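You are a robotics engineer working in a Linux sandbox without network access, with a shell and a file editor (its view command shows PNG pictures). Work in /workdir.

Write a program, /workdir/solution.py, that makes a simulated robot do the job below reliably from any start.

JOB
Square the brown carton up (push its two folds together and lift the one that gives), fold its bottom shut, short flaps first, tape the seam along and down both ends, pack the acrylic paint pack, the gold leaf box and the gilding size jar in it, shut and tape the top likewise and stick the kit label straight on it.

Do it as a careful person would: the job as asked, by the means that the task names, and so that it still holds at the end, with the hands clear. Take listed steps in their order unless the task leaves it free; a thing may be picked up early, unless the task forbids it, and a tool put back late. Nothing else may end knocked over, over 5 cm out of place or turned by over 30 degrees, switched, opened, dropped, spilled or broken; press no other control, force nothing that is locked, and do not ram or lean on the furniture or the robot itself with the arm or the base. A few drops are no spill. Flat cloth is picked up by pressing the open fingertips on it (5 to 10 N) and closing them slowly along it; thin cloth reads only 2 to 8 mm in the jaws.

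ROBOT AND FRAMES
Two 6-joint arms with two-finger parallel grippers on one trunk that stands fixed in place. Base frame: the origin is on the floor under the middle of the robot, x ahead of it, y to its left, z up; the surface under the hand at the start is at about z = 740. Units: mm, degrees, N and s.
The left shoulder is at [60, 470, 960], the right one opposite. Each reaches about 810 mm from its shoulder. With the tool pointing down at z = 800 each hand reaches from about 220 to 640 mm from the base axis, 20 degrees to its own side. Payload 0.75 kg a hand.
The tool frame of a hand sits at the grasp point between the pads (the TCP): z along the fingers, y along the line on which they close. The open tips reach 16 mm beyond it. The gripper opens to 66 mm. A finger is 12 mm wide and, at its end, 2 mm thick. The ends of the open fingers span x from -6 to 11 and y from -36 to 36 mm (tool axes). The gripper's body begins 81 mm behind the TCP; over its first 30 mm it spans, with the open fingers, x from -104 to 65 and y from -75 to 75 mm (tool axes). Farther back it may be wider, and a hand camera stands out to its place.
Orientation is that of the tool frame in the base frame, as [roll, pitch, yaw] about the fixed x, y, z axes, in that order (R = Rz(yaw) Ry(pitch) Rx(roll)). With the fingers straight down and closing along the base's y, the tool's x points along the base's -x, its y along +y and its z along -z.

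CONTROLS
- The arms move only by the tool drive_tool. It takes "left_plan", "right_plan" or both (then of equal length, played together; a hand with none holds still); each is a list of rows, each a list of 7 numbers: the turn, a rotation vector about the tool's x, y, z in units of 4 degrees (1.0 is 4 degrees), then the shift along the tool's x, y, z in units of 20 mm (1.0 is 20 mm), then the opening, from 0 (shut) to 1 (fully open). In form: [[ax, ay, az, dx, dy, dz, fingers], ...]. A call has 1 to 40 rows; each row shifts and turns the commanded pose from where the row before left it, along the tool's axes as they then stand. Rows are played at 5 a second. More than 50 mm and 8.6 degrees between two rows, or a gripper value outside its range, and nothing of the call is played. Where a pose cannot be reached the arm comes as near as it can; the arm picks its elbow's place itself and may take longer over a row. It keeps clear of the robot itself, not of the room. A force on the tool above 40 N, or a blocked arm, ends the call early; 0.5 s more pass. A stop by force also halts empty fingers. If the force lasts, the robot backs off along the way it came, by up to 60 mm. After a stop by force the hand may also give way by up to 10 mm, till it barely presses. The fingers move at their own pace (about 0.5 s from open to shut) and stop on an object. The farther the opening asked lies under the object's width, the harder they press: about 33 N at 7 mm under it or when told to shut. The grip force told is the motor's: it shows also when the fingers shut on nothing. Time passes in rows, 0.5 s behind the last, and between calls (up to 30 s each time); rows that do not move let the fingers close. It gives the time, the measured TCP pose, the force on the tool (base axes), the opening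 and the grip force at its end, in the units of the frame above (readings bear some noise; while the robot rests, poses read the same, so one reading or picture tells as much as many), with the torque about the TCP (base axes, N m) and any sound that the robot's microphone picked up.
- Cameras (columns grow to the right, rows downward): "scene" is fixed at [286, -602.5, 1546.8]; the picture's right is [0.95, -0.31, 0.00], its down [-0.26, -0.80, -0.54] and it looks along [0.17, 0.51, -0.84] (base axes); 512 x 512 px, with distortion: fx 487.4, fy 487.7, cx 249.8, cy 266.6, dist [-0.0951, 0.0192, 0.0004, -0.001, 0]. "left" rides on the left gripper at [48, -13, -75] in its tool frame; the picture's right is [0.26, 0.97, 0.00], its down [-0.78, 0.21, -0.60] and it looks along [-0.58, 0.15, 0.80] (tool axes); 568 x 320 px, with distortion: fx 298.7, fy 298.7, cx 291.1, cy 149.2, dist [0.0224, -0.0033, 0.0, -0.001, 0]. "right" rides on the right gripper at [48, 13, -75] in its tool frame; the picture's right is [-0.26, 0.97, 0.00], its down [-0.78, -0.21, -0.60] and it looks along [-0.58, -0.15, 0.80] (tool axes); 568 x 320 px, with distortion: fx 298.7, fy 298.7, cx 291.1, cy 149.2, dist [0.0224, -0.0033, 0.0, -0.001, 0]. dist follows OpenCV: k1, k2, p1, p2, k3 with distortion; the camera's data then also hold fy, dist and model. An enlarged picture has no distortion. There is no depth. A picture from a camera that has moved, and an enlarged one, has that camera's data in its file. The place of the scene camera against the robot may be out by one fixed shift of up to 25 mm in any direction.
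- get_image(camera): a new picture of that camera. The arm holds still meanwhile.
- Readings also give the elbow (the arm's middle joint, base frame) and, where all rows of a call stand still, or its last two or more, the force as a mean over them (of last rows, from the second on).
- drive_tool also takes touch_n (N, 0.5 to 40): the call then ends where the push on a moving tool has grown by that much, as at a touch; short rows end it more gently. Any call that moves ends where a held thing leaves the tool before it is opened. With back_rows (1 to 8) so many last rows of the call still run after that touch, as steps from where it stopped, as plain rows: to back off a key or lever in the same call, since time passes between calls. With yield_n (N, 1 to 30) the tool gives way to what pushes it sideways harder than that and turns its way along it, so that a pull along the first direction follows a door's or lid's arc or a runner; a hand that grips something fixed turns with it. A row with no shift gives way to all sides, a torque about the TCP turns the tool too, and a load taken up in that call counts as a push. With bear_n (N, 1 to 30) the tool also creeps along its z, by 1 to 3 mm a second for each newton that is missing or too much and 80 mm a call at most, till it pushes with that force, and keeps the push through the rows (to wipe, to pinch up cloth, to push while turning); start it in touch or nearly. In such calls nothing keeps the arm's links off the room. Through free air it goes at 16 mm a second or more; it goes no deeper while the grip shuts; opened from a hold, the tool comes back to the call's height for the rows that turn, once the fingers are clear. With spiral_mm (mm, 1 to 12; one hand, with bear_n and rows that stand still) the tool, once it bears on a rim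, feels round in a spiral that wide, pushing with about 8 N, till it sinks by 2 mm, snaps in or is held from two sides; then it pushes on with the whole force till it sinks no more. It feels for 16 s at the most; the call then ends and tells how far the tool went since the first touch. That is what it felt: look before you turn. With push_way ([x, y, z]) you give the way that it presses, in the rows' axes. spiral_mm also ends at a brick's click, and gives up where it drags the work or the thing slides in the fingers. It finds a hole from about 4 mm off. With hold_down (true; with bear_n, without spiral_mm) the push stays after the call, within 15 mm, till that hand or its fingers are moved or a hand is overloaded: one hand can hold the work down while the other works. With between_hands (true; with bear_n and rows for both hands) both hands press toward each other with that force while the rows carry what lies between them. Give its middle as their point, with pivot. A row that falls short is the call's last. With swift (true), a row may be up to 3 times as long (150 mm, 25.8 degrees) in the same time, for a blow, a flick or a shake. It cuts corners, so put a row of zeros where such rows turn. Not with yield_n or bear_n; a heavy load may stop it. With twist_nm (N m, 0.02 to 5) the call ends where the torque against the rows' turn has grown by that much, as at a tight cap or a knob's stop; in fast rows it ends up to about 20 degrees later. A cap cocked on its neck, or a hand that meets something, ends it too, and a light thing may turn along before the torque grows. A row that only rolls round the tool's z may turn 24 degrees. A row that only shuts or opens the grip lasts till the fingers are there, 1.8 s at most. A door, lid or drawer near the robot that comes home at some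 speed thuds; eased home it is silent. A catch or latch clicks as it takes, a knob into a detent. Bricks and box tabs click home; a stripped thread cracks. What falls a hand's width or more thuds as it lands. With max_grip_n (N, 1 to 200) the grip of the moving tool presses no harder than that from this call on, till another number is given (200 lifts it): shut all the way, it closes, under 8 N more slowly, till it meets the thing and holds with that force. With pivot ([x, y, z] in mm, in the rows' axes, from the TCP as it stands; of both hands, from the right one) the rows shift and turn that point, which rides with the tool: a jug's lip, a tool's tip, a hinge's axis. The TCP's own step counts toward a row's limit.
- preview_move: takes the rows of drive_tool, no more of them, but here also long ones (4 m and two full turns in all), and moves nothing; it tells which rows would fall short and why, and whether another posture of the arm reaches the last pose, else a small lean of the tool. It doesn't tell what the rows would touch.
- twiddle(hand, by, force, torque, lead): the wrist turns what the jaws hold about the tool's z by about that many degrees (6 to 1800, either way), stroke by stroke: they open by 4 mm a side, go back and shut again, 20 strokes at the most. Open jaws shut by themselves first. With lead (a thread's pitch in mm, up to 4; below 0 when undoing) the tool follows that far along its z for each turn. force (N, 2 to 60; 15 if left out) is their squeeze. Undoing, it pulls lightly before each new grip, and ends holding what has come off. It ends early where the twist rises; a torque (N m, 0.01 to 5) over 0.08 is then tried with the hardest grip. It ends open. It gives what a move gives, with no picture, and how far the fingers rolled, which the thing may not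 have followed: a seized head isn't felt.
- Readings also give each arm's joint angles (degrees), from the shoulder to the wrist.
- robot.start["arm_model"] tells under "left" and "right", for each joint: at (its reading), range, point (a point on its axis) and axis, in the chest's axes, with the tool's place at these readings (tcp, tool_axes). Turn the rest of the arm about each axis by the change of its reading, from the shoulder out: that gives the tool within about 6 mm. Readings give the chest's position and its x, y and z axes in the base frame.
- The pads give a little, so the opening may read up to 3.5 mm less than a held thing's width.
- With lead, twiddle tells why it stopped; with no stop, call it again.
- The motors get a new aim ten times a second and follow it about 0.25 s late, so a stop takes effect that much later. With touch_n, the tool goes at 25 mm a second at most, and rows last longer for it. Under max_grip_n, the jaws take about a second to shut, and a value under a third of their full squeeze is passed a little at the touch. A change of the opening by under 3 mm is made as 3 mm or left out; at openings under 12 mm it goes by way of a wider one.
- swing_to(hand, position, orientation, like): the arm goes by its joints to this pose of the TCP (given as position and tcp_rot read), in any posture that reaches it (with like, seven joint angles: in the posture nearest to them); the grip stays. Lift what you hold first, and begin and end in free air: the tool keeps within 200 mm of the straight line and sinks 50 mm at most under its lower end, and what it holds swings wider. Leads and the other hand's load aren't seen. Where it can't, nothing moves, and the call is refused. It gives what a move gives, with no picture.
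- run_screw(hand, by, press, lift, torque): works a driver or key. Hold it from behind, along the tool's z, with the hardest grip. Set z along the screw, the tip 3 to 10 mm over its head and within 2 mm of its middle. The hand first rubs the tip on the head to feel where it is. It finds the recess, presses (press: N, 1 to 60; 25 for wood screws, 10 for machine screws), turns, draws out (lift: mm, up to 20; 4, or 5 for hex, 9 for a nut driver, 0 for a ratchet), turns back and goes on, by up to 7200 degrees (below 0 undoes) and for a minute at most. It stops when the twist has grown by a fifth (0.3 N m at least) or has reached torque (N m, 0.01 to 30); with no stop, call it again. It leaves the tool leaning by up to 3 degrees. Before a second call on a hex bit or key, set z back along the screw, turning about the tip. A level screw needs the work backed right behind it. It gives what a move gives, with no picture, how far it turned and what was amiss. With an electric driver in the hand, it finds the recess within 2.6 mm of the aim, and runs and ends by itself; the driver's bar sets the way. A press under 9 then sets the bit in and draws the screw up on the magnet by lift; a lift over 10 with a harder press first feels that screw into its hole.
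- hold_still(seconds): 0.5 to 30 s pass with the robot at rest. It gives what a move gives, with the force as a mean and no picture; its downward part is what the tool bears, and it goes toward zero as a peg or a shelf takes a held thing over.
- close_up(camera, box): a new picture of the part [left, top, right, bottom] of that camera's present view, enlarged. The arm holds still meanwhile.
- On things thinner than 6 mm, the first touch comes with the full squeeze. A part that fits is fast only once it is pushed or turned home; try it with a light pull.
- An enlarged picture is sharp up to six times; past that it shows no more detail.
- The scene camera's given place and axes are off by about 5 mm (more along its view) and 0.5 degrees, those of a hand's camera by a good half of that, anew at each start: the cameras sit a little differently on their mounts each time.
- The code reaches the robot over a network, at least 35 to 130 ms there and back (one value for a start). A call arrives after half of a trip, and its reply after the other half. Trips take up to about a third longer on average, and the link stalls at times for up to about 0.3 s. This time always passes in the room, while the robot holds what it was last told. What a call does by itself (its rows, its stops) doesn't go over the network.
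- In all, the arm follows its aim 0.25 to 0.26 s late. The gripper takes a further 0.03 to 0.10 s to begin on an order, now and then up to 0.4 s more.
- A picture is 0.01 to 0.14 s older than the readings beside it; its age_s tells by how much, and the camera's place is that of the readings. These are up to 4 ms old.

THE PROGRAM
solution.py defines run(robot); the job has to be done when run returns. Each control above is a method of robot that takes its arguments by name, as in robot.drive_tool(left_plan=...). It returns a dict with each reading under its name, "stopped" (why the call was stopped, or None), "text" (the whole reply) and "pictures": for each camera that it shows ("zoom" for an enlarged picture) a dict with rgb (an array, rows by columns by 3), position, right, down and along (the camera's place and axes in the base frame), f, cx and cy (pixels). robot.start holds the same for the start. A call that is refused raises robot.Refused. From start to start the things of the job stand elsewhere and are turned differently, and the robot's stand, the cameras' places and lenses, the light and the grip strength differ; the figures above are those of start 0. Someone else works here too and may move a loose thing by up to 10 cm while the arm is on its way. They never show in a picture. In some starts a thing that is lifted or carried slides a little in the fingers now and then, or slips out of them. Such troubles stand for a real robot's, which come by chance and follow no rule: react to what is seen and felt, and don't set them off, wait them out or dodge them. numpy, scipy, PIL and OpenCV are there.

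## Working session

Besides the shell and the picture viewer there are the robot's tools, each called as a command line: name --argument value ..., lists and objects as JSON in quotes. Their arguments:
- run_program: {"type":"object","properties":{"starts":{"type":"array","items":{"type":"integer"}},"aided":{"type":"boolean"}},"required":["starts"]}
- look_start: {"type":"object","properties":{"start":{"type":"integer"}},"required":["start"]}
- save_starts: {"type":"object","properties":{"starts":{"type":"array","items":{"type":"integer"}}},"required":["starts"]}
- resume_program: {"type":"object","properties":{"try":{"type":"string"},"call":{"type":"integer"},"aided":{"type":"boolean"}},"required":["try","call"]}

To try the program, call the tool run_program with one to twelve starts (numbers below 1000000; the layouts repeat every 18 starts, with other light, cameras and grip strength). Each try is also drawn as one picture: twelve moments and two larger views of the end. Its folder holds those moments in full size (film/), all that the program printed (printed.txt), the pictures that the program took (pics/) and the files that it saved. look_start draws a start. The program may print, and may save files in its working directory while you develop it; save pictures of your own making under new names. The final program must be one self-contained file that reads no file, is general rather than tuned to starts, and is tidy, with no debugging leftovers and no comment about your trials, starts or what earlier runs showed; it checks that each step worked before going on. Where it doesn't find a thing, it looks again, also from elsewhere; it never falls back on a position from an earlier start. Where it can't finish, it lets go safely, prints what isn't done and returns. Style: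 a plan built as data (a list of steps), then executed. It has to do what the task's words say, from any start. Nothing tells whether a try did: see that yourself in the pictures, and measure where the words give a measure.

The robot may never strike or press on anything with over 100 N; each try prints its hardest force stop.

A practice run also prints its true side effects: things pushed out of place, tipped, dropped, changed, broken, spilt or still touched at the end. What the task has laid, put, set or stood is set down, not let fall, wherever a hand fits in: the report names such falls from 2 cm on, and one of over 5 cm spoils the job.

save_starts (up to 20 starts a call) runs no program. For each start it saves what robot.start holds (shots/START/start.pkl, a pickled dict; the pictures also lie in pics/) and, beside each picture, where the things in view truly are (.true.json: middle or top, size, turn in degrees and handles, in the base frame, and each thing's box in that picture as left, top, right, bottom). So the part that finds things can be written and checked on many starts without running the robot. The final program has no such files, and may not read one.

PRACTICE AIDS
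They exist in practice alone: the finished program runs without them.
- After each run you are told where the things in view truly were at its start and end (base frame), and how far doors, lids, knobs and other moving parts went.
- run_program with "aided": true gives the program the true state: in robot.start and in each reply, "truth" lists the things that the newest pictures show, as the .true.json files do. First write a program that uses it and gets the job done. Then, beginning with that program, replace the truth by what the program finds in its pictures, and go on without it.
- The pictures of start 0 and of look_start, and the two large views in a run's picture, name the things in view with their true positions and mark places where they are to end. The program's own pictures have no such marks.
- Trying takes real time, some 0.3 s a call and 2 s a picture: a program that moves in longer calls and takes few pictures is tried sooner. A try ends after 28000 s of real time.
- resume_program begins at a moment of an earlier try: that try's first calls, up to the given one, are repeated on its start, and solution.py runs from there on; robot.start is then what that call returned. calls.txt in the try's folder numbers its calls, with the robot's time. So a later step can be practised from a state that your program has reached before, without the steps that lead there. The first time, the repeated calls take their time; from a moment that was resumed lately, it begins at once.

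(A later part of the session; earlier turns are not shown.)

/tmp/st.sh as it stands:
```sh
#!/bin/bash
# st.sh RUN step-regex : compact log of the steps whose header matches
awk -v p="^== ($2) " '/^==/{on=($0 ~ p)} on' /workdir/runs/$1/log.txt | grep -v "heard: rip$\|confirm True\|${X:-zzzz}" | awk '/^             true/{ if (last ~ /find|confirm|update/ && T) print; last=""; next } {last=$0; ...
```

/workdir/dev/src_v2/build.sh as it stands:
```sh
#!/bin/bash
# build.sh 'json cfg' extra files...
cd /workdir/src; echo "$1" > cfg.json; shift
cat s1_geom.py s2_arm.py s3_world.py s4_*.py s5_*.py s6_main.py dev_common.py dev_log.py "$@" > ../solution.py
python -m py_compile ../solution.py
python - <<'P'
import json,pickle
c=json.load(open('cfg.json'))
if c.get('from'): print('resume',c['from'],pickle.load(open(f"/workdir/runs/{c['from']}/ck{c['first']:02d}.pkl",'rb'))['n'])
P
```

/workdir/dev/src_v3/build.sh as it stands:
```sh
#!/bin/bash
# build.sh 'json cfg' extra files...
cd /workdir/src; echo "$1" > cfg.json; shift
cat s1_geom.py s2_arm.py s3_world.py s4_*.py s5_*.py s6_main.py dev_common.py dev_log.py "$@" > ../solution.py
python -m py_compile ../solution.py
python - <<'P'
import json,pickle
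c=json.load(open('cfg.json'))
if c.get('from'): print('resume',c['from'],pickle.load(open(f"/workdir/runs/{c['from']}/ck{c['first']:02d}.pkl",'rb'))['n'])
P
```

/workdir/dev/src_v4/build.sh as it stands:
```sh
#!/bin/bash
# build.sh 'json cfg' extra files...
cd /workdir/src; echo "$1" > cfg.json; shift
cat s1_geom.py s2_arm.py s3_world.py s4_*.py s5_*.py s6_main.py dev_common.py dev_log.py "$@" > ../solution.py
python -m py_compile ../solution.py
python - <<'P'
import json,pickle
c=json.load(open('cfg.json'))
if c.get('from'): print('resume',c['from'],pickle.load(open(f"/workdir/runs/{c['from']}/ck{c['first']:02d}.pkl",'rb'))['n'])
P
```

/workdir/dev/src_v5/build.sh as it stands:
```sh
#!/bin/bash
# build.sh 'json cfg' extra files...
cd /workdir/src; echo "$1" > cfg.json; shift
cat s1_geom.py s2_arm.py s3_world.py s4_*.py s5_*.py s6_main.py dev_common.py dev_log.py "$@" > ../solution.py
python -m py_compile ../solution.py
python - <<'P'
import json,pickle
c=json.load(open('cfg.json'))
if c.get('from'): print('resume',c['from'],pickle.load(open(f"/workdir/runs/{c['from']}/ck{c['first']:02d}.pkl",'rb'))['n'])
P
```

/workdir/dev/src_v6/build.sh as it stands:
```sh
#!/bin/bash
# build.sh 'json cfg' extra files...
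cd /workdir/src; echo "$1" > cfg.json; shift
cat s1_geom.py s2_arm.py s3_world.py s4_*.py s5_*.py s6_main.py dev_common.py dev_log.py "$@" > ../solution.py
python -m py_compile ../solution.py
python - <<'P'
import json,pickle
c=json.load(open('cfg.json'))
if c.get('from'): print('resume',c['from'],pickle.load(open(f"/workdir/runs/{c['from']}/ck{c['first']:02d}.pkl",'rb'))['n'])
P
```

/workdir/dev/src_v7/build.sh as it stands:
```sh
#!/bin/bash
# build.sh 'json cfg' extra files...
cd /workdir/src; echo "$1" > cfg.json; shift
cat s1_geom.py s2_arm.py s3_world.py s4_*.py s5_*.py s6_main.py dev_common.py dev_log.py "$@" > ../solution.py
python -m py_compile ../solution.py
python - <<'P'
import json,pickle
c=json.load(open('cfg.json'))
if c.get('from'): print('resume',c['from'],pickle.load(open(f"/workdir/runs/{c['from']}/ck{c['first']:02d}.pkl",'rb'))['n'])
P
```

resume_program --try "102_start101" --call 65 --aided true

```text
start 101: the program ran to its end; ended at 455 s after 163 calls; force stops 0; side effects: none; picture: runs/106_start101/film.png
truly, at the start (base frame, mm): acrylic paint pack middle [376.0, 101.0, 754.0], turned -70.0 degrees; brown carton inside top [478.0, -212.0, 818.0], turned -88.0 degrees; gold leaf box middle [324.0, -68.0, 756.0], turned 129.0 degrees; gilding size jar middle [542.0, 107.0, 760.0], turned 46.0 degrees; kit label middle [544.0, -12.0, 815.0], turned -89.0 degrees; brown carton back bottom flap middle [438.0, -363.0, 751.0], turned to 0.0 degrees (shut 90.0, open 0.0); brown carton right bottom flap middle [443.0, -393.0, 744.0], turned to -0.0 degrees (shut 90.0, open 0.0); brown carton back wall middle [527.0, -360.0, 751.0], turned to 178.0 degrees (shut 90.0, open 0.0); brown carton right wall middle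 [528.0, -390.0, 744.0], turned to 2.0 degrees (shut 90.0, open 0.0); label feeder middle [570.0, -11.0, 777.0], turned -89.0 degrees; brown carton back top flap middle [615.0, -357.0, 751.0], turned to 0.0 degrees (shut 90.0, open 0.0); brown carton right top flap middle [612.0, -388.0, 744.0], turned to -0.0 degrees (shut 90.0, open 0.0); brown carton front bottom flap middle [433.0, -213.0, 742.0], turned to 0.0 degrees (shut 90.0, open 0.0); brown carton left bottom flap middle [436.0, -183.0, 748.0], turned to 0.0 degrees (shut 90.0, open 0.0); brown carton left wall middle [521.0, -180.0, 748.0], turned to 2.0 degrees (shut 90.0, open 0.0); red tape gun middle [428.0, -648.0, 769.0], turned -5.0 degrees
truly, at the end (base frame, mm): brown carton middle [305.0, -186.0, 866.0], turned -53.0 degrees; acrylic paint pack middle [436.0, 307.0, 754.0], turned 1.0 degrees; gold leaf box middle [284.0, 307.0, 756.0], turned 1.0 degrees; gilding size jar middle [542.0, 107.0, 760.0], turned 46.0 degrees; kit label middle [544.0, -12.0, 815.0], turned -89.0 degrees; brown carton left bottom flap middle [302.0, -56.0, 951.0], turned to 0.0 degrees (shut 90.0, open 0.0); brown carton right bottom flap middle [431.0, -225.0, 951.0], turned to 0.0 degrees (shut 90.0, open 0.0); brown carton right wall middle [432.0, -225.0, 866.0], turned to 88.8 degrees (shut 90.0, open 0.0); brown carton left wall middle [302.0, -56.0, 866.0], turned to 88.8 degrees (shut 90.0, open 0.0); brown carton right top flap middle [431.0, -225.0, 782.0], turned to 0.0 degrees (shut 90.0, open 0.0); brown carton back bottom flap middle [428.0, -95.0, 955.0], turned to 0.0 degrees (shut 90.0, open 0.0); brown carton back wall middle [428.0, -95.0, 866.0], turned to 91.2 degrees (shut 90.0, open 0.0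); brown carton front bottom flap middle [305.0, -186.0, 955.0], turned to 0.1 degrees (shut 90.0, open 0.0); brown carton back top flap middle [428.0, -95.0, 778.0], turned to 1.0 degrees (shut 90.0, open 0.0); brown carton front top flap middle [305.0, -186.0, 778.0], turned to -0.0 degrees (shut 90.0, open 0.0); label feeder middle [570.0, -11.0, 777.0], turned -89.0 degrees
truly, parts that move: brown carton back bottom flap turns from 90 (shut) to 0 (open) degrees: 0 at the start, 0 to 0 on the way, 0 at the end; brown carton right bottom flap turns from 90 (shut) to 0 (open) degrees: -0 at the start, -0 to -0 on the way, 0 at the end; brown carton back wall turns from 90 (shut) to 0 (open) degrees: 178 at the start, 45.6 to 178 on the way, 91.2 at the end; brown carton right wall turns from 90 (shut) to 0 (open) degrees: 2 at the start, 2 to 134.4 on the way, 88.8 at the end; brown carton back top flap turns from 90 (shut) to 0 (open) degrees: 0 at the start, 0 to 1 on the way, 1 at the end; brown carton right top flap turns from 90 (shut) to 0 (open) degrees: -0 at the start, -0.1 to -0 on the way, 0 at the end; brown carton front bottom flap turns from 90 (shut) to 0 (open) degrees: 0 at the start, 0 to 0.1 on the way, 0.1 at the end; brown carton left bottom flap turns from 90 (shut) to 0 (open) degrees: 0 at the start, 0 to 0 on the way, 0 at the end
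```

```bash
cd /workdir; T=1 W=170 /tmp/st.sh 106_start101 '1' | sed 's/ z \[.*//'
```

```text
== 1 lay the flat carton ready (call 65, t 0)
 77 lift l [330 -68 833] e[-0.1 -1.3 -5.2] r0.8 F[3 -6 -5] w49.0
 82 down l [290 308 758] e[-0.2 0.5 -0.9] r0.3 F[1 -1 2] w49.0
 84 find None [53/53 d1.0 n1 p2] gold leaf box [291.3 309.2] 180 err [-1.6 2] -1.0
 true ly [528.7 -286.9 746.3] x [2.3 -100 -0.1]
 100 take r [602 -314 760] e[2.7 1.8 5.5] r0.8 F[-8 -1 13] w0.0
 101 move r [473 -283 760] e[4 2 5.7] r0.8 F[4 2 -2] w0.0
 103 find None [158/164 d0.6 n1 p2] ly [401.9 -255.2 746.1] x [-1.9 -100 0]
 true ly [401.6 -254.7 746.3] x [-1.9 -100 -0.1]
 120 lift l [382 103 832] e[0.9 2 -2.2] r0.8 F[1 0 -6] w51.1
 124 down l [440 307 756] e[0.4 -0.3 1] r0.2 F[1 0 3] w51.1
 126 find None [42/44 d1.0 n1 p2] acrylic paint pack [442.4 308.7] -0 err [-2.5 2.7] -0.8
 true ly [401.6 -254.7 746.3] x [-1.9 -100 -0.1]
 145 take l [385 -133 762] e[0.7 -2.7 7.8] r0.4 F[-3 4 14] w0.0 | r [379 -370 755] e[-0.8 -0.6 1.1] r0.3 F[-9 -4 20] w0.0
 146 move l [340 -80 758] e[5.1 -0.3 3.8] r1.0 F[4 -8 0] w0.0 | r [340 -320 759] e[5.2 0.2 4.6] r1.4 F[6 2 2] w0.0
 148 find None [233/237 d0.6 n1 p3] ly [357.8 -205.2 746.1] x [-0.6 -100 0]
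 true ly [357.5 -204.1 746.3] x [-0.3 -100 -0.1]
```

```bash
cd /workdir/src; df -h /workdir | tail -1; du -sh ../runs; cp -r ../src ../dev/src_v8; ./build.sh '{"rec":1,"setbacks":7}'
```

```text
/dev/vda        252G   11G   72G  13% /
8.7G	../runs
```

run_program --starts '[114,117,118,119,120,121,122,123,124,125,126,128]' --aided true

```text
start 114: the program ran to its end; ended at 1612 s after 867 calls; force stops 0; side effects: none; picture: runs/107_start114/film.png
truly, at the start (base frame, mm): brown carton middle [460.0, -75.0, 742.0], turned -90.0 degrees; acrylic paint pack middle [429.0, 318.0, 754.0], turned 0.0 degrees; brown carton inside top [415.0, -75.0, 818.0], turned -90.0 degrees; gold leaf box middle [557.0, 266.0, 756.0], turned -24.0 degrees; gilding size jar middle [459.0, 165.0, 760.0], turned -56.0 degrees; kit label middle [555.0, 140.0, 815.0], turned -90.0 degrees; brown carton front bottom flap middle [371.0, -75.0, 742.0], turned to 0.0 degrees (shut 90.0, open 0.0); brown carton left bottom flap middle [375.0, -45.0, 748.0], turned to 0.0 degrees (shut 90.0, open 0.0); brown carton back bottom flap middle [371.0, -225.0, 751.0], turned to 0.0 degrees (shut 90.0, open 0.0); brown carton right bottom flap middle [375.0, -255.0, 744.0], turned to -0.0 degrees (shut 90.0, open 0.0); brown carton left wall middle [460.0, -45.0, 748.0], turned to 2.0 degrees (shut 90.0, open 0.0); brown carton back wall middle [460.0, -225.0, 751.0], turned to 178.0 degrees (shut 90.0, open 0.0); brown carton right wall middle [460.0, -255.0, 744.0], turned to 2.0 degrees (shut 90.0, open 0.0); label feeder middle [581.0, 140.0, 777.0], turned -90.0 degrees; brown carton left top flap middle [545.0, -45.0, 748.0], turned to 0.0 degrees (shut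 90.0, open 0.0); brown carton front top flap middle [549.0, -75.0, 742.0], turned to 0.0 degrees (shut 90.0, open 0.0)
truly, at the end (base frame, mm): brown carton middle [435.0, -119.0, 792.0], turned -59.0 degrees; kit label middle [344.0, -174.0, 845.0], turned -149.0 degrees; red tape gun middle [478.0, -462.0, 769.0], turned 15.0 degrees
truly, parts that move: brown carton front bottom flap turns from 90 (shut) to 0 (open) degrees: 0 at the start, 0 to 90.3 on the way, 90 at the end; brown carton left bottom flap turns from 90 (shut) to 0 (open) degrees: 0 at the start, 0 to 120.8 on the way, 89.7 at the end; brown carton back bottom flap turns from 90 (shut) to 0 (open) degrees: 0 at the start, -0.8 to 90.3 on the way, 90 at the end; brown carton right bottom flap turns from 90 (shut) to 0 (open) degrees: -0 at the start, -0 to 127.3 on the way, 89.7 at the end; brown carton left wall turns from 90 (shut) to 0 (open) degrees: 2 at the start, 2 to 133 on the way, 87.6 at the end; brown carton back wall turns from 90 (shut) to 0 (open) degrees: 178 at the start, 47 to 178 on the way, 92.4 at the end; brown carton right wall turns from 90 (shut) to 0 (open) degrees: 2 at the start, 2 to 133 on the way, 87.6 at the end; brown carton left top flap turns from 90 (shut) to 0 (open) degrees: 0 at the start, -59.5 to 119.3 on the way, 89.9 at the end
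Setback at 'pack the gold leaf box': a move was stopped: stopped in row 5 (left hand): the held thing left the tool; the commanded pose is now the measured one
Setback at 'pack the gold leaf box': the jaws have missed the gold leaf box

start 117: the program ran to its end; ended at 1121 s after 455 calls; force stops 0; side effects: none; picture: runs/107_start117/film.png
truly, at the start (base frame, mm): acrylic paint pack middle [413.0, 233.0, 754.0], turned 4.0 degrees; brown carton inside top [435.0, -203.0, 818.0], turned -94.0 degrees; gold leaf box middle [355.0, -13.0, 756.0], turned -67.0 degrees; gilding size jar middle [448.0, 4.0, 760.0], turned 25.0 degrees; kit label middle [587.0, 25.0, 815.0], turned -59.0 degrees; brown carton left bottom flap middle [397.0, -170.0, 748.0], turned to 0.0 degrees (shut 90.0, open 0.0); brown carton front bottom flap middle [391.0, -200.0, 742.0], turned to 0.0 degrees (shut 90.0, open 0.0); brown carton left wall middle [482.0, -177.0, 748.0], turned to 2.0 degrees (shut 90.0, open 0.0); brown carton back bottom flap middle [380.0, -350.0, 751.0], turned to 0.0 degrees (shut 90.0, open 0.0); brown carton right bottom flap middle [381.0, -380.0, 744.0], turned to -0.0 degrees (shut 90.0, open 0.0); brown carton back wall middle [468.0, -356.0, 751.0], turned to 178.0 degrees (shut 90.0, open 0.0); brown carton left top flap middle [567.0, -183.0, 748.0], turned to 0.0 degrees (shut 90.0, open 0.0); brown carton front top flap middle [568.0, -214.0, 742.0], turned to 0.0 degrees (shut 90.0, open 0.0); brown carton right wall middle [466.0, -387.0, 744.0], turned to 2.0 degrees (shut 90.0, open 0.0); brown carton back top flap middle [557.0, -363.0, 751.0], turned to 0.0 degrees (shut 90.0, open 0.0); label feeder middle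 [609.0, 38.0, 777.0], turned -59.0 degrees
truly, at the end (base frame, mm): brown carton middle [207.0, 126.0, 859.0], turned -75.0 degrees; acrylic paint pack middle [413.0, 233.0, 754.0], turned 4.0 degrees; brown carton inside top [278.0, 146.0, 908.0], turned -75.0 degrees; gold leaf box middle [331.0, 357.0, 756.0], turned 2.0 degrees; gilding size jar middle [431.0, 357.0, 761.0], turned 85.0 degrees; kit label middle [587.0, 25.0, 815.0], turned -59.0 degrees; brown carton left bottom flap middle [261.0, 214.0, 909.0], turned to 89.7 degrees (shut 90.0, open 0.0); brown carton front bottom flap middle [241.0, 136.0, 912.0], turned to 89.9 degrees (shut 90.0, open 0.0); brown carton left wall middle [253.0, 251.0, 862.0], turned to 91.4 degrees (shut 90.0, open 0.0); brown carton back bottom flap middle [314.0, 159.0, 916.0], turned to 90.0 degrees (shut 90.0, open 0.0); brown carton right bottom flap middle [294.0, 81.0, 911.0], turned to 89.7 degrees (shut 90.0, open 0.0); brown carton right wall middle [308.0, 44.0, 865.0], turned to 91.4 degrees (shut 90.0, open 0.0); brown carton left top flap middle [258.0, 251.0, 777.0], turned to 0.3 degrees (shut 90.0, open 0.0); brown carton back wall middle [354.0, 169.0, 868.0], turned to 88.6 degrees (shut 90.0, open 0.0); brown carton front top flap middle [212.0, 126.0, 770.0], turned to 0.1 degrees (shut 90.0, open 0.0); brown carton back top flap middle [359.0, 169.0, 779.0], turned to 0.4 degrees (shut 90.0, open 0.0)
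truly, parts that move: brown carton left bottom flap turns from 90 (shut) to 0 (open) degrees: 0 at the start, 0 to 121.3 on the way, 89.7 at the end; brown carton front bottom flap turns from 90 (shut) to 0 (open) degrees: 0 at the start, -0.1 to 90 on the way, 89.9 at the end; brown carton left wall turns from 90 (shut) to 0 (open) degrees: 2 at the start, 2 to 133.4 on the way, 91.4 at the end; brown carton back bottom flap turns from 90 (shut) to 0 (open) degrees: 0 at the start, -1 to 90.3 on the way, 90 at the end; brown carton right bottom flap turns from 90 (shut) to 0 (open) degrees: -0 at the start, -0 to 126.5 on the way, 89.7 at the end; brown carton back wall turns from 90 (shut) to 0 (open) degrees: 178 at the start, 46.6 to 178 on the way, 88.6 at the end; brown carton left top flap turns from 90 (shut) to 0 (open) degrees: 0 at the start, 0 to 0.3 on the way, 0.3 at the end; brown carton front top flap turns from 90 (shut) to 0 (open) degrees: 0 at the start, -3.3 to 1.7 on the way, 0.1 at the end
Setback at 'tape the bottom': it has not worked
Setback at 'stand it bottom up': no room or reach to turn the carton
Setback at 'stand it bottom up': no room or reach to turn the carton
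Setback at 'stand it bottom up': no room or reach to turn the carton
Setback at 'stand it bottom up': no room or reach to turn the carton
Setback at 'stand it bottom up': no room or reach to turn the carton
Setback at 'stand it bottom up': no room or reach to turn the carton
Not done: stand it bottom up
Not done: fold the short bottom flaps
Not done: fold the long bottom flaps
Not done: tape the bottom
Not done: have the tape gun back in its place
Not done: lay it on its side
Not done: stand it top up
Not done: spread the long flaps
Not done: spread the short flaps
Not done: pack the acrylic paint pack
Not done: pack the gold leaf box
Not done: pack the gilding size jar
Not done: draw it over for taping
Not done: fold the short top flaps
Not done: fold the long top flaps
Not done: tape the top
Not done: have the tape gun back in its place
Not done: make room for the label
Not done: stick the label on
Not done: take the hands clear

start 118: the program ran to its end; ended at 1613 s after 819 calls; force stops 0; side effects: none; picture: runs/107_start118/film.png
truly, at the start (base frame, mm): brown carton middle [498.0, -79.0, 742.0], turned -128.0 degrees; acrylic paint pack middle [420.0, 303.0, 754.0], turned -58.0 degrees; brown carton inside top [463.0, -51.0, 818.0], turned -128.0 degrees; gold leaf box middle [338.0, 129.0, 756.0], turned 168.0 degrees; gilding size jar middle [313.0, 271.0, 760.0], turned -34.0 degrees; kit label middle [565.0, 180.0, 815.0], turned -90.0 degrees; brown carton back bottom flap middle [335.0, -141.0, 751.0], turned to 0.0 degrees (shut 90.0, open 0.0); brown carton right bottom flap middle [320.0, -168.0, 744.0], turned to -0.0 degrees (shut 90.0, open 0.0); brown carton front bottom flap middle [428.0, -24.0, 742.0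], turned to 0.0 degrees (shut 90.0, open 0.0); brown carton back wall middle [405.0, -196.0, 751.0], turned to 178.0 degrees (shut 90.0, open 0.0); brown carton left bottom flap middle [450.0, -2.0, 748.0], turned to 0.0 degrees (shut 90.0, open 0.0); brown carton right wall middle [387.0, -220.0, 744.0], turned to 2.0 degrees (shut 90.0, open 0.0); label feeder middle [591.0, 180.0, 777.0], turned -90.0 degrees; brown carton left wall middle [517.0, -55.0, 748.0], turned to 2.0 degrees (shut 90.0, open 0.0); brown carton back top flap middle [475.0, -251.0, 751.0], turned to 0.0 degrees (shut 90.0, open 0.0); brown carton right top flap middle [453.0, -273.0, 744.0], turned to -0.0 degrees (shut 90.0, open 0.0)
truly, at the end (base frame, mm): brown carton middle [429.0, -111.0, 792.0], turned -60.0 degrees; kit label middle [343.0, -164.0, 845.0], turned -150.0 degrees; brown carton right top flap middle [397.0, -213.0, 839.0], turned to 89.9 degrees (shut 90.0, open 0.0); brown carton right wall middle [417.0, -245.0, 792.0], turned to 87.4 degrees (shut 90.0, open 0.0); brown carton back top flap middle [332.0, -174.0, 843.0], turned to 90.2 degrees (shut 90.0, open 0.0); red tape gun middle [494.0, -471.0, 769.0], turned 27.0 degrees; brown carton front top flap middle [396.0, -130.0, 843.0], turned to 90.2 degrees (shut 90.0, open 0.0); brown carton back wall middle [299.0, -193.0, 792.0], turned to 92.6 degrees (shut 90.0, open 0.0); brown carton left top flap middle [331.0, -92.0, 839.0], turned to 89.9 degrees (shut 90.0, open 0.0)
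truly, parts that move: brown carton back bottom flap turns from 90 (shut) to 0 (open) degrees: 0 at the start, -0.1 to 90.3 on the way, 90 at the end; brown carton right bottom flap turns from 90 (shut) to 0 (open) degrees: -0 at the start, -0 to 125.2 on the way, 89.7 at the end; brown carton front bottom flap turns from 90 (shut) to 0 (open) degrees: 0 at the start, -0.2 to 90.3 on the way, 89.9 at the end; brown carton back wall turns from 90 (shut) to 0 (open) degrees: 178 at the start, 47.2 to 178 on the way, 92.6 at the end; brown carton left bottom flap turns from 90 (shut) to 0 (open) degrees: 0 at the start, 0 to 120.7 on the way, 89.7 at the end; brown carton right wall turns from 90 (shut) to 0 (open) degrees: 2 at the start, 2 to 132.8 on the way, 87.4 at the end; brown carton left wall turns from 90 (shut) to 0 (open) degrees: 2 at the start, 2 to 132.8 on the way, 87.4 at the end; brown carton back top flap turns from 90 (shut) to 0 (open) degrees: 0 at the start, -63.5 to 90.3 on the way, 90.2 at the end
Setback at 'draw it over for taping': it has not worked
Setback at 'draw it over for taping': the jaws have missed a flap

start 119: the program ran to its end; ended at 1915 s after 953 calls; force stops 0; side effects: none; picture: runs/107_start119/film.png
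truly, at the start (base frame, mm): brown carton middle [522.0, -210.0, 742.0], turned -88.0 degrees; acrylic paint pack middle [376.0, 101.0, 754.0], turned -70.0 degrees; brown carton inside top [478.0, -212.0, 818.0], turned -88.0 degrees; gold leaf box middle [324.0, -68.0, 756.0], turned 129.0 degrees; gilding size jar middle [542.0, 107.0, 760.0], turned 46.0 degrees; kit label middle [544.0, -12.0, 815.0], turned -89.0 degrees; brown carton left bottom flap middle [436.0, -183.0, 748.0], turned to 0.0 degrees (shut 90.0, open 0.0); brown carton front bottom flap middle [433.0, -213.0, 742.0], turned to 0.0 degrees (shut 90.0, open 0.0); brown carton back bottom flap middle [438.0, -363.0, 751.0], turned to 0.0 degrees (shut 90.0, open 0.0); brown carton left wall middle [521.0, -180.0, 748.0], turned to 2.0 degrees (shut 90.0, open 0.0); brown carton right bottom flap middle [443.0, -393.0, 744.0], turned to -0.0 degrees (shut 90.0, open 0.0); brown carton back wall middle [527.0, -360.0, 751.0], turned to 178.0 degrees (shut 90.0, open 0.0); label feeder middle [570.0, -11.0, 777.0], turned -89.0 degrees; brown carton right wall middle [528.0, -390.0, 744.0], turned to 2.0 degrees (shut 90.0, open 0.0); brown carton left top flap middle [606.0, -178.0, 748.0], turned to 0.0 degrees (shut 90.0, open 0.0); brown carton front top flap middle [611.0, -208.0, 742.0], turned to 0.0 degrees (shut 90.0, open 0.0)
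truly, at the end (base frame, mm): brown carton middle [428.0, -112.0, 792.0], turned -58.0 degrees; kit label middle [340.0, -170.0, 845.0], turned -148.0 degrees; brown carton right top flap middle [399.0, -214.0, 839.0], turned to 89.9 degrees (shut 90.0, open 0.0); brown carton back top flap middle [332.0, -177.0, 843.0], turned to 90.2 degrees (shut 90.0, open 0.0); brown carton right wall middle [420.0, -246.0, 792.0], turned to 88.1 degrees (shut 90.0, open 0.0); brown carton front top flap middle [395.0, -133.0, 843.0], turned to 90.2 degrees (shut 90.0, open 0.0); brown carton back wall middle [299.0, -197.0, 792.0], turned to 91.9 degrees (shut 90.0, open 0.0); brown carton left top flap middle [328.0, -96.0, 839.0], turned to 89.9 degrees (shut 90.0, open 0.0); red tape gun middle [433.0, -651.0, 769.0], turned -6.0 degrees
truly, parts that move: brown carton left bottom flap turns from 90 (shut) to 0 (open) degrees: 0 at the start, 0 to 123.5 on the way, 89.7 at the end; brown carton front bottom flap turns from 90 (shut) to 0 (open) degrees: 0 at the start, 0 to 90.3 on the way, 90 at the end; brown carton back bottom flap turns from 90 (shut) to 0 (open) degrees: 0 at the start, 0 to 90.3 on the way, 90 at the end; brown carton left wall turns from 90 (shut) to 0 (open) degrees: 2 at the start, 2 to 133.7 on the way, 88.1 at the end; brown carton right bottom flap turns from 90 (shut) to 0 (open) degrees: -0 at the start, -0 to 126.2 on the way, 89.7 at the end; brown carton back wall turns from 90 (shut) to 0 (open) degrees: 178 at the start, 46.3 to 178 on the way, 91.9 at the end; brown carton right wall turns from 90 (shut) to 0 (open) degrees: 2 at the start, 2 to 133.7 on the way, 88.1 at the end; brown carton left top flap turns from 90 (shut) to 0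 (open) degrees: 0 at the start, -57.8 to 121.5 on the way, 89.9 at the end
Setback at 'tape the bottom': it has not worked
Setback at 'draw it over for taping': it has not worked

start 120: the program ran to its end; ended at 1947 s after 937 calls; force stops 0; side effects: none; picture: runs/107_start120/film.png
truly, at the start (base frame, mm): brown carton middle [460.0, -175.0, 742.0], turned -90.0 degrees; acrylic paint pack middle [579.0, 152.0, 754.0], turned -165.0 degrees; brown carton inside top [415.0, -175.0, 818.0], turned -90.0 degrees; gold leaf box middle [447.0, 45.0, 756.0], turned -19.0 degrees; gilding size jar middle [299.0, 116.0, 760.0], turned -87.0 degrees; kit label middle [555.0, 40.0, 815.0], turned -90.0 degrees; brown carton left bottom flap middle [375.0, -145.0, 748.0], turned to 0.0 degrees (shut 90.0, open 0.0); brown carton front bottom flap middle [371.0, -175.0, 742.0], turned to 0.0 degrees (shut 90.0, open 0.0); brown carton left wall middle [460.0, -145.0, 748.0], turned to 2.0 degrees (shut 90.0, open 0.0); brown carton back bottom flap middle [371.0, -325.0, 751.0], turned to 0.0 degrees (shut 90.0, open 0.0); label feeder middle [581.0, 40.0, 777.0], turned -90.0 degrees; brown carton back wall middle [460.0, -325.0, 751.0], turned to 178.0 degrees (shut 90.0, open 0.0); brown carton left top flap middle [545.0, -145.0, 748.0], turned to 0.0 degrees (shut 90.0, open 0.0); brown carton front top flap middle [549.0, -175.0, 742.0], turned to 0.0 degrees (shut 90.0, open 0.0)
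truly, at the end (base frame, mm): brown carton middle [426.0, -111.0, 792.0], turned -58.0 degrees; kit label middle [335.0, -172.0, 845.0], turned -147.0 degrees; brown carton right top flap middle [398.0, -214.0, 839.0], turned to 89.9 degrees (shut 90.0, open 0.0); brown carton right wall middle [420.0, -245.0, 792.0], turned to 87.5 degrees (shut 90.0, open 0.0); brown carton back top flap middle [332.0, -179.0, 843.0], turned to 90.2 degrees (shut 90.0, open 0.0); brown carton front top flap middle [394.0, -132.0, 843.0], turned to 90.2 degrees (shut 90.0, open 0.0); red tape gun middle [482.0, -568.0, 769.0], turned 10.0 degrees; brown carton back wall middle [300.0, -199.0, 792.0], turned to 92.5 degrees (shut 90.0, open 0.0); brown carton left top flap middle [327.0, -96.0, 839.0], turned to 89.9 degrees (shut 90.0, open 0.0)
truly, parts that move: brown carton left bottom flap turns from 90 (shut) to 0 (open) degrees: 0 at the start, 0 to 119.3 on the way, 89.7 at the end; brown carton front bottom flap turns from 90 (shut) to 0 (open) degrees: 0 at the start, -0.1 to 90.3 on the way, 90 at the end; brown carton left wall turns from 90 (shut) to 0 (open) degrees: 2 at the start, 2 to 135 on the way, 87.5 at the end; brown carton back bottom flap turns from 90 (shut) to 0 (open) degrees: 0 at the start, -1.3 to 90.3 on the way, 90.1 at the end; brown carton back wall turns from 90 (shut) to 0 (open) degrees: 178 at the start, 45 to 178 on the way, 92.5 at the end; brown carton left top flap turns from 90 (shut) to 0 (open) degrees: 0 at the start, -60.9 to 120.6 on the way, 89.9 at the end; brown carton front top flap turns from 90 (shut) to 0 (open) degrees: 0 at the start, -64.9 to 90.3 on the way, 90.2 at the end; brown carton right bottom flap turns from 90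 (shut) to 0 (open) degrees: -0 at the start, -0 to 127.3 on the way, 89.7 at the end
Setback at 'draw it over for taping': it has not worked

start 121: the program ran to its end; ended at 1580 s after 749 calls; force stops 0; side effects: none; picture: runs/107_start121/film.png
truly, at the start (base frame, mm): brown carton middle [410.0, -125.0, 742.0], turned -90.0 degrees; acrylic paint pack middle [320.0, 199.0, 754.0], turned 149.0 degrees; brown carton inside top [365.0, -125.0, 818.0], turned -90.0 degrees; gold leaf box middle [301.0, 39.0, 756.0], turned 50.0 degrees; gilding size jar middle [423.0, 211.0, 760.0], turned 166.0 degrees; kit label middle [505.0, 90.0, 815.0], turned -90.0 degrees; label feeder middle [531.0, 90.0, 777.0], turned -90.0 degrees; brown carton left bottom flap middle [325.0, -95.0, 748.0], turned to 0.0 degrees (shut 90.0, open 0.0); brown carton front bottom flap middle [321.0, -125.0, 742.0], turned to 0.0 degrees (shut 90.0, open 0.0); brown carton left wall middle [410.0, -95.0, 748.0], turned to 2.0 degrees (shut 90.0, open 0.0); brown carton back bottom flap middle [321.0, -275.0, 751.0], turned to 0.0 degrees (shut 90.0, open 0.0); brown carton back wall middle [410.0, -275.0, 751.0], turned to 178.0 degrees (shut 90.0, open 0.0); brown carton right bottom flap middle [325.0, -305.0, 744.0], turned to -0.0 degrees (shut 90.0, open 0.0); brown carton right wall middle [410.0, -305.0, 744.0], turned to 2.0 degrees (shut 90.0, open 0.0); brown carton left top flap middle [495.0, -95.0, 748.0], turned to 0.0 degrees (shut 90.0, open 0.0); brown carton front top flap middle [499.0, -125.0, 742.0], turned to 0.0 degrees (shut 90.0, open 0.0)
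truly, at the end (base frame, mm): brown carton middle [432.0, -112.0, 792.0], turned -58.0 degrees; kit label middle [346.0, -174.0, 845.0], turned -147.0 degrees; brown carton right top flap middle [405.0, -215.0, 839.0], turned to 89.9 degrees (shut 90.0, open 0.0); brown carton right wall middle [426.0, -246.0, 792.0], turned to 87.5 degrees (shut 90.0, open 0.0); red tape gun middle [434.0, -515.0, 769.0], turned 9.0 degrees; brown carton back top flap middle [338.0, -179.0, 843.0], turned to 90.2 degrees (shut 90.0, open 0.0); brown carton front top flap middle [400.0, -133.0, 843.0], turned to 90.2 degrees (shut 90.0, open 0.0); brown carton back wall middle [306.0, -200.0, 792.0], turned to 92.5 degrees (shut 90.0, open 0.0); brown carton left top flap middle [334.0, -97.0, 839.0], turned to 89.9 degrees (shut 90.0, open 0.0)
truly, parts that move: brown carton left bottom flap turns from 90 (shut) to 0 (open) degrees: 0 at the start, 0 to 119.9 on the way, 89.7 at the end; brown carton front bottom flap turns from 90 (shut) to 0 (open) degrees: 0 at the start, -0.2 to 90.3 on the way, 90 at the end; brown carton left wall turns from 90 (shut) to 0 (open) degrees: 2 at the start, 2 to 133 on the way, 87.5 at the end; brown carton back bottom flap turns from 90 (shut) to 0 (open) degrees: 0 at the start, -0.6 to 90.3 on the way, 90 at the end; brown carton back wall turns from 90 (shut) to 0 (open) degrees: 178 at the start, 47 to 178 on the way, 92.5 at the end; brown carton right bottom flap turns from 90 (shut) to 0 (open) degrees: -0 at the start, -0 to 129.2 on the way, 89.7 at the end; brown carton right wall turns from 90 (shut) to 0 (open) degrees: 2 at the start, 2 to 133 on the way, 87.5 at the end; brown carton left top flap turns from 90 (shut) to 0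 (open) degrees: 0 at the start, -59.6 to 115.2 on the way, 89.9 at the end

start 122: the program ran to its end; ended at 1719 s after 846 calls; force stops 0; side effects: none; picture: runs/107_start122/film.png
truly, at the start (base frame, mm): brown carton middle [390.0, -251.0, 742.0], turned -95.0 degrees; acrylic paint pack middle [460.0, -21.0, 754.0], turned 67.0 degrees; brown carton inside top [345.0, -247.0, 818.0], turned -95.0 degrees; gold leaf box middle [324.0, 27.0, 756.0], turned 105.0 degrees; gilding size jar middle [377.0, 176.0, 760.0], turned -17.0 degrees; kit label middle [579.0, -43.0, 815.0], turned -94.0 degrees; brown carton back top flap middle [467.0, -407.0, 751.0], turned to 0.0 degrees (shut 90.0, open 0.0); brown carton front top flap middle [478.0, -258.0, 742.0], turned to 0.0 degrees (shut 90.0, open 0.0); brown carton back wall middle [378.0, -400.0, 751.0], turned to 178.0 degrees (shut 90.0, open 0.0); brown carton left top flap middle [477.0, -227.0, 748.0], turned to 0.0 degrees (shut 90.0, open 0.0); brown carton right top flap middle [460.0, -437.0, 744.0], turned to -0.0 degrees (shut 90.0, open 0.0); brown carton left wall middle [392.0, -221.0, 748.0], turned to 2.0 degrees (shut 90.0, open 0.0); brown carton right wall middle [376.0, -430.0, 744.0], turned to 2.0 degrees (shut 90.0, open 0.0); brown carton back bottom flap middle [289.0, -393.0, 751.0], turned to 0.0 degrees (shut 90.0, open 0.0); brown carton front bottom flap middle [301.0, -244.0, 742.0], turned to 0.0 degrees (shut 90.0, open 0.0); brown carton left bottom flap middle [308.0, -214.0, 748.0], turned to 0.0 degrees (shut 90.0, open 0.0)
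truly, at the end (base frame, mm): brown carton middle [433.0, -117.0, 792.0], turned -60.0 degrees; kit label middle [340.0, -172.0, 845.0], turned -150.0 degrees; brown carton right top flap middle [401.0, -218.0, 839.0], turned to 89.9 degrees (shut 90.0, open 0.0); brown carton right wall middle [422.0, -250.0, 792.0], turned to 87.5 degrees (shut 90.0, open 0.0); brown carton back top flap middle [336.0, -180.0, 843.0], turned to 90.2 degrees (shut 90.0, open 0.0); brown carton front top flap middle [400.0, -136.0, 843.0], turned to 90.2 degrees (shut 90.0, open 0.0); brown carton back wall middle [303.0, -199.0, 792.0], turned to 92.5 degrees (shut 90.0, open 0.0); brown carton left top flap middle [335.0, -98.0, 839.0], turned to 89.9 degrees (shut 90.0, open 0.0); red tape gun middle [533.0, -619.0, 769.0], turned -2.0 degrees
truly, parts that move: brown carton back top flap turns from 90 (shut) to 0 (open) degrees: 0 at the start, -63.5 to 90.3 on the way, 90.2 at the end; brown carton front top flap turns from 90 (shut) to 0 (open) degrees: 0 at the start, -60.7 to 90.3 on the way, 90.2 at the end; brown carton back wall turns from 90 (shut) to 0 (open) degrees: 178 at the start, 46.7 to 178 on the way, 92.5 at the end; brown carton left top flap turns from 90 (shut) to 0 (open) degrees: 0 at the start, -61.1 to 122.2 on the way, 89.9 at the end; brown carton right top flap turns from 90 (shut) to 0 (open) degrees: -0 at the start, -66.7 to 127 on the way, 89.9 at the end; brown carton left wall turns from 90 (shut) to 0 (open) degrees: 2 at the start, 2 to 133.3 on the way, 87.5 at the end; brown carton right wall turns from 90 (shut) to 0 (open) degrees: 2 at the start, 2 to 133.3 on the way, 87.5 at the end; brown carton back bottom flap turns from 90 (shut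) to 0 (open) degrees: 0 at the start, 0 to 90.3 on the way, 90 at the end
Setback at 'pack the gold leaf box': it has not worked

start 123: the program ran to its end; ended at 1657 s after 840 calls; force stops 0; side effects: none; picture: runs/107_start123/film.png
truly, at the start (base frame, mm): brown carton middle [460.0, -175.0, 742.0], turned -90.0 degrees; acrylic paint pack middle [411.0, 192.0, 754.0], turned -115.0 degrees; brown carton inside top [415.0, -175.0, 818.0], turned -90.0 degrees; gold leaf box middle [341.0, 61.0, 756.0], turned 150.0 degrees; gilding size jar middle [450.0, 48.0, 760.0], turned -143.0 degrees; kit label middle [555.0, 40.0, 815.0], turned -90.0 degrees; brown carton back bottom flap middle [371.0, -325.0, 751.0], turned to 0.0 degrees (shut 90.0, open 0.0); brown carton front bottom flap middle [371.0, -175.0, 742.0], turned to 0.0 degrees (shut 90.0, open 0.0); brown carton left bottom flap middle [375.0, -145.0, 748.0], turned to 0.0 degrees (shut 90.0, open 0.0); brown carton right bottom flap middle [375.0, -355.0, 744.0], turned to -0.0 degrees (shut 90.0, open 0.0); brown carton back wall middle [460.0, -325.0, 751.0], turned to 178.0 degrees (shut 90.0, open 0.0); brown carton left wall middle [460.0, -145.0, 748.0], turned to 2.0 degrees (shut 90.0, open 0.0); brown carton right wall middle [460.0, -355.0, 744.0], turned to 2.0 degrees (shut 90.0, open 0.0); label feeder middle [581.0, 40.0, 777.0], turned -90.0 degrees; brown carton back top flap middle [549.0, -325.0, 751.0], turned to 0.0 degrees (shut 90.0, open 0.0); brown carton left top flap middle [545.0, -145.0, 748.0], turned to 0.0 degrees (shut 90.0, open 0.0)
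truly, at the end (base frame, mm): brown carton middle [431.0, -115.0, 792.0], turned -60.0 degrees; kit label middle [339.0, -170.0, 845.0], turned -150.0 degrees; brown carton right top flap middle [399.0, -216.0, 839.0], turned to 89.9 degrees (shut 90.0, open 0.0); brown carton right wall middle [419.0, -249.0, 792.0], turned to 87.5 degrees (shut 90.0, open 0.0); brown carton back top flap middle [334.0, -178.0, 843.0], turned to 90.2 degrees (shut 90.0, open 0.0); brown carton front top flap middle [398.0, -134.0, 843.0], turned to 90.2 degrees (shut 90.0, open 0.0); red tape gun middle [478.0, -566.0, 769.0], turned 9.0 degrees; brown carton back wall middle [301.0, -197.0, 792.0], turned to 92.5 degrees (shut 90.0, open 0.0); brown carton left top flap middle [333.0, -95.0, 839.0], turned to 89.9 degrees (shut 90.0, open 0.0)
truly, parts that move: brown carton back bottom flap turns from 90 (shut) to 0 (open) degrees: 0 at the start, 0 to 90.3 on the way, 90 at the end; brown carton front bottom flap turns from 90 (shut) to 0 (open) degrees: 0 at the start, -0.2 to 90.3 on the way, 90 at the end; brown carton left bottom flap turns from 90 (shut) to 0 (open) degrees: 0 at the start, 0 to 123.4 on the way, 89.7 at the end; brown carton right bottom flap turns from 90 (shut) to 0 (open) degrees: -0 at the start, -0 to 126.6 on the way, 89.7 at the end; brown carton back wall turns from 90 (shut) to 0 (open) degrees: 178 at the start, 45 to 178 on the way, 92.5 at the end; brown carton left wall turns from 90 (shut) to 0 (open) degrees: 2 at the start, 2 to 135 on the way, 87.5 at the end; brown carton right wall turns from 90 (shut) to 0 (open) degrees: 2 at the start, 2 to 135 on the way, 87.5 at the end; brown carton back top flap turns from 90 (shut) to 0 (open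) degrees: 0 at the start, -62.7 to 90.3 on the way, 90.2 at the end

start 124: the program ran to its end; ended at 1519 s after 729 calls; force stops 0; side effects: none; picture: runs/107_start124/film.png
truly, at the start (base frame, mm): brown carton middle [423.0, -57.0, 742.0], turned -72.0 degrees; acrylic paint pack middle [334.0, 288.0, 754.0], turned -101.0 degrees; brown carton inside top [381.0, -70.0, 818.0], turned -72.0 degrees; gold leaf box middle [499.0, 299.0, 756.0], turned 47.0 degrees; gilding size jar middle [429.0, 180.0, 760.0], turned 35.0 degrees; kit label middle [573.0, 135.0, 815.0], turned -72.0 degrees; brown carton left bottom flap middle [333.0, -54.0, 748.0], turned to 0.0 degrees (shut 90.0, open 0.0); brown carton front bottom flap middle [339.0, -84.0, 742.0], turned to 0.0 degrees (shut 90.0, open 0.0); brown carton left wall middle [414.0, -28.0, 748.0], turned to 2.0 degrees (shut 90.0, open 0.0); brown carton back bottom flap middle [385.0, -227.0, 751.0], turned to 0.0 degrees (shut 90.0, open 0.0); brown carton left top flap middle [495.0, -2.0, 748.0], turned to 0.0 degrees (shut 90.0, open 0.0); brown carton back wall middle [469.0, -199.0, 751.0], turned to 178.0 degrees (shut 90.0, open 0.0); brown carton front top flap middle [508.0, -29.0, 742.0], turned to 0.0 degrees (shut 90.0, open 0.0); brown carton right bottom flap middle [398.0, -254.0, 744.0], turned to -0.0 degrees (shut 90.0, open 0.0); brown carton right wall middle [479.0, -228.0, 744.0], turned to 2.0 degrees (shut 90.0, open 0.0); brown carton back top flap middle [554.0, -172.0, 751.0], turned to 0.0 degrees (shut 90.0, open 0.0)
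truly, at the end (base frame, mm): brown carton middle [434.0, -115.0, 792.0], turned -58.0 degrees; kit label middle [346.0, -177.0, 845.0], turned -149.0 degrees; red tape gun middle [477.0, -468.0, 769.0], turned 13.0 degrees; brown carton right top flap middle [406.0, -217.0, 839.0], turned to 89.9 degrees (shut 90.0, open 0.0); brown carton right wall middle [427.0, -249.0, 792.0], turned to 87.5 degrees (shut 90.0, open 0.0); brown carton back top flap middle [339.0, -181.0, 843.0], turned to 90.2 degrees (shut 90.0, open 0.0); brown carton back wall middle [307.0, -201.0, 792.0], turned to 92.5 degrees (shut 90.0, open 0.0)
truly, parts that move: brown carton left bottom flap turns from 90 (shut) to 0 (open) degrees: 0 at the start, 0 to 120.7 on the way, 89.7 at the end; brown carton front bottom flap turns from 90 (shut) to 0 (open) degrees: 0 at the start, -1 to 90.3 on the way, 90 at the end; brown carton left wall turns from 90 (shut) to 0 (open) degrees: 2 at the start, 2 to 133.7 on the way, 87.5 at the end; brown carton back bottom flap turns from 90 (shut) to 0 (open) degrees: 0 at the start, 0 to 90.3 on the way, 90 at the end; brown carton left top flap turns from 90 (shut) to 0 (open) degrees: 0 at the start, -59.1 to 120.8 on the way, 89.9 at the end; brown carton back wall turns from 90 (shut) to 0 (open) degrees: 178 at the start, 46.3 to 178 on the way, 92.5 at the end; brown carton front top flap turns from 90 (shut) to 0 (open) degrees: 0 at the start, -63.2 to 90.3 on the way, 90.2 at the end; brown carton right bottom flap turns from 90 (shut) to 0 (open) degrees: -0 at the start, -0 to 126.6 on the way, 89.7 at the end

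start 125: the program ran to its end; ended at 1914 s after 919 calls; force stops 0; side effects: none; picture: runs/107_start125/film.png
truly, at the start (base frame, mm): brown carton middle [343.0, -105.0, 742.0], turned -66.0 degrees; acrylic paint pack middle [489.0, 272.0, 754.0], turned -168.0 degrees; brown carton inside top [303.0, -123.0, 818.0], turned -66.0 degrees; gold leaf box middle [292.0, 84.0, 756.0], turned -106.0 degrees; gilding size jar middle [425.0, 126.0, 760.0], turned -41.0 degrees; kit label middle [535.0, 144.0, 815.0], turned -100.0 degrees; label feeder middle [560.0, 140.0, 777.0], turned -100.0 degrees; brown carton left top flap middle [408.0, -42.0, 748.0], turned to 0.0 degrees (shut 90.0, open 0.0); brown carton front top flap middle [424.0, -68.0, 742.0], turned to 0.0 degrees (shut 90.0, open 0.0); brown carton left wall middle [331.0, -77.0, 748.0], turned to 2.0 degrees (shut 90.0, open 0.0); brown carton left bottom flap middle [253.0, -112.0, 748.0], turned to 0.0 degrees (shut 90.0, open 0.0); brown carton front bottom flap middle [262.0, -141.0, 742.0], turned to 0.0 degrees (shut 90.0, open 0.0); brown carton back wall middle [405.0, -241.0, 751.0], turned to 178.0 degrees (shut 90.0, open 0.0); brown carton back bottom flap middle [324.0, -278.0, 751.0], turned to 0.0 degrees (shut 90.0, open 0.0); brown carton back top flap middle [486.0, -204.0, 751.0], turned to 0.0 degrees (shut 90.0, open 0.0)
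truly, at the end (base frame, mm): brown carton middle [433.0, -110.0, 792.0], turned -58.0 degrees; kit label middle [343.0, -169.0, 845.0], turned -148.0 degrees; brown carton right top flap middle [404.0, -211.0, 839.0], turned to 89.9 degrees (shut 90.0, open 0.0); brown carton right wall middle [425.0, -243.0, 792.0], turned to 88.5 degrees (shut 90.0, open 0.0); red tape gun middle [480.0, -480.0, 769.0], turned 12.0 degrees; brown carton back top flap middle [337.0, -174.0, 843.0], turned to 90.0 degrees (shut 90.0, open 0.0); brown carton front top flap middle [401.0, -130.0, 843.0], turned to 90.2 degrees (shut 90.0, open 0.0); brown carton back wall middle [304.0, -194.0, 792.0], turned to 91.5 degrees (shut 90.0, open 0.0); brown carton left top flap middle [333.0, -93.0, 839.0], turned to 89.9 degrees (shut 90.0, open 0.0)
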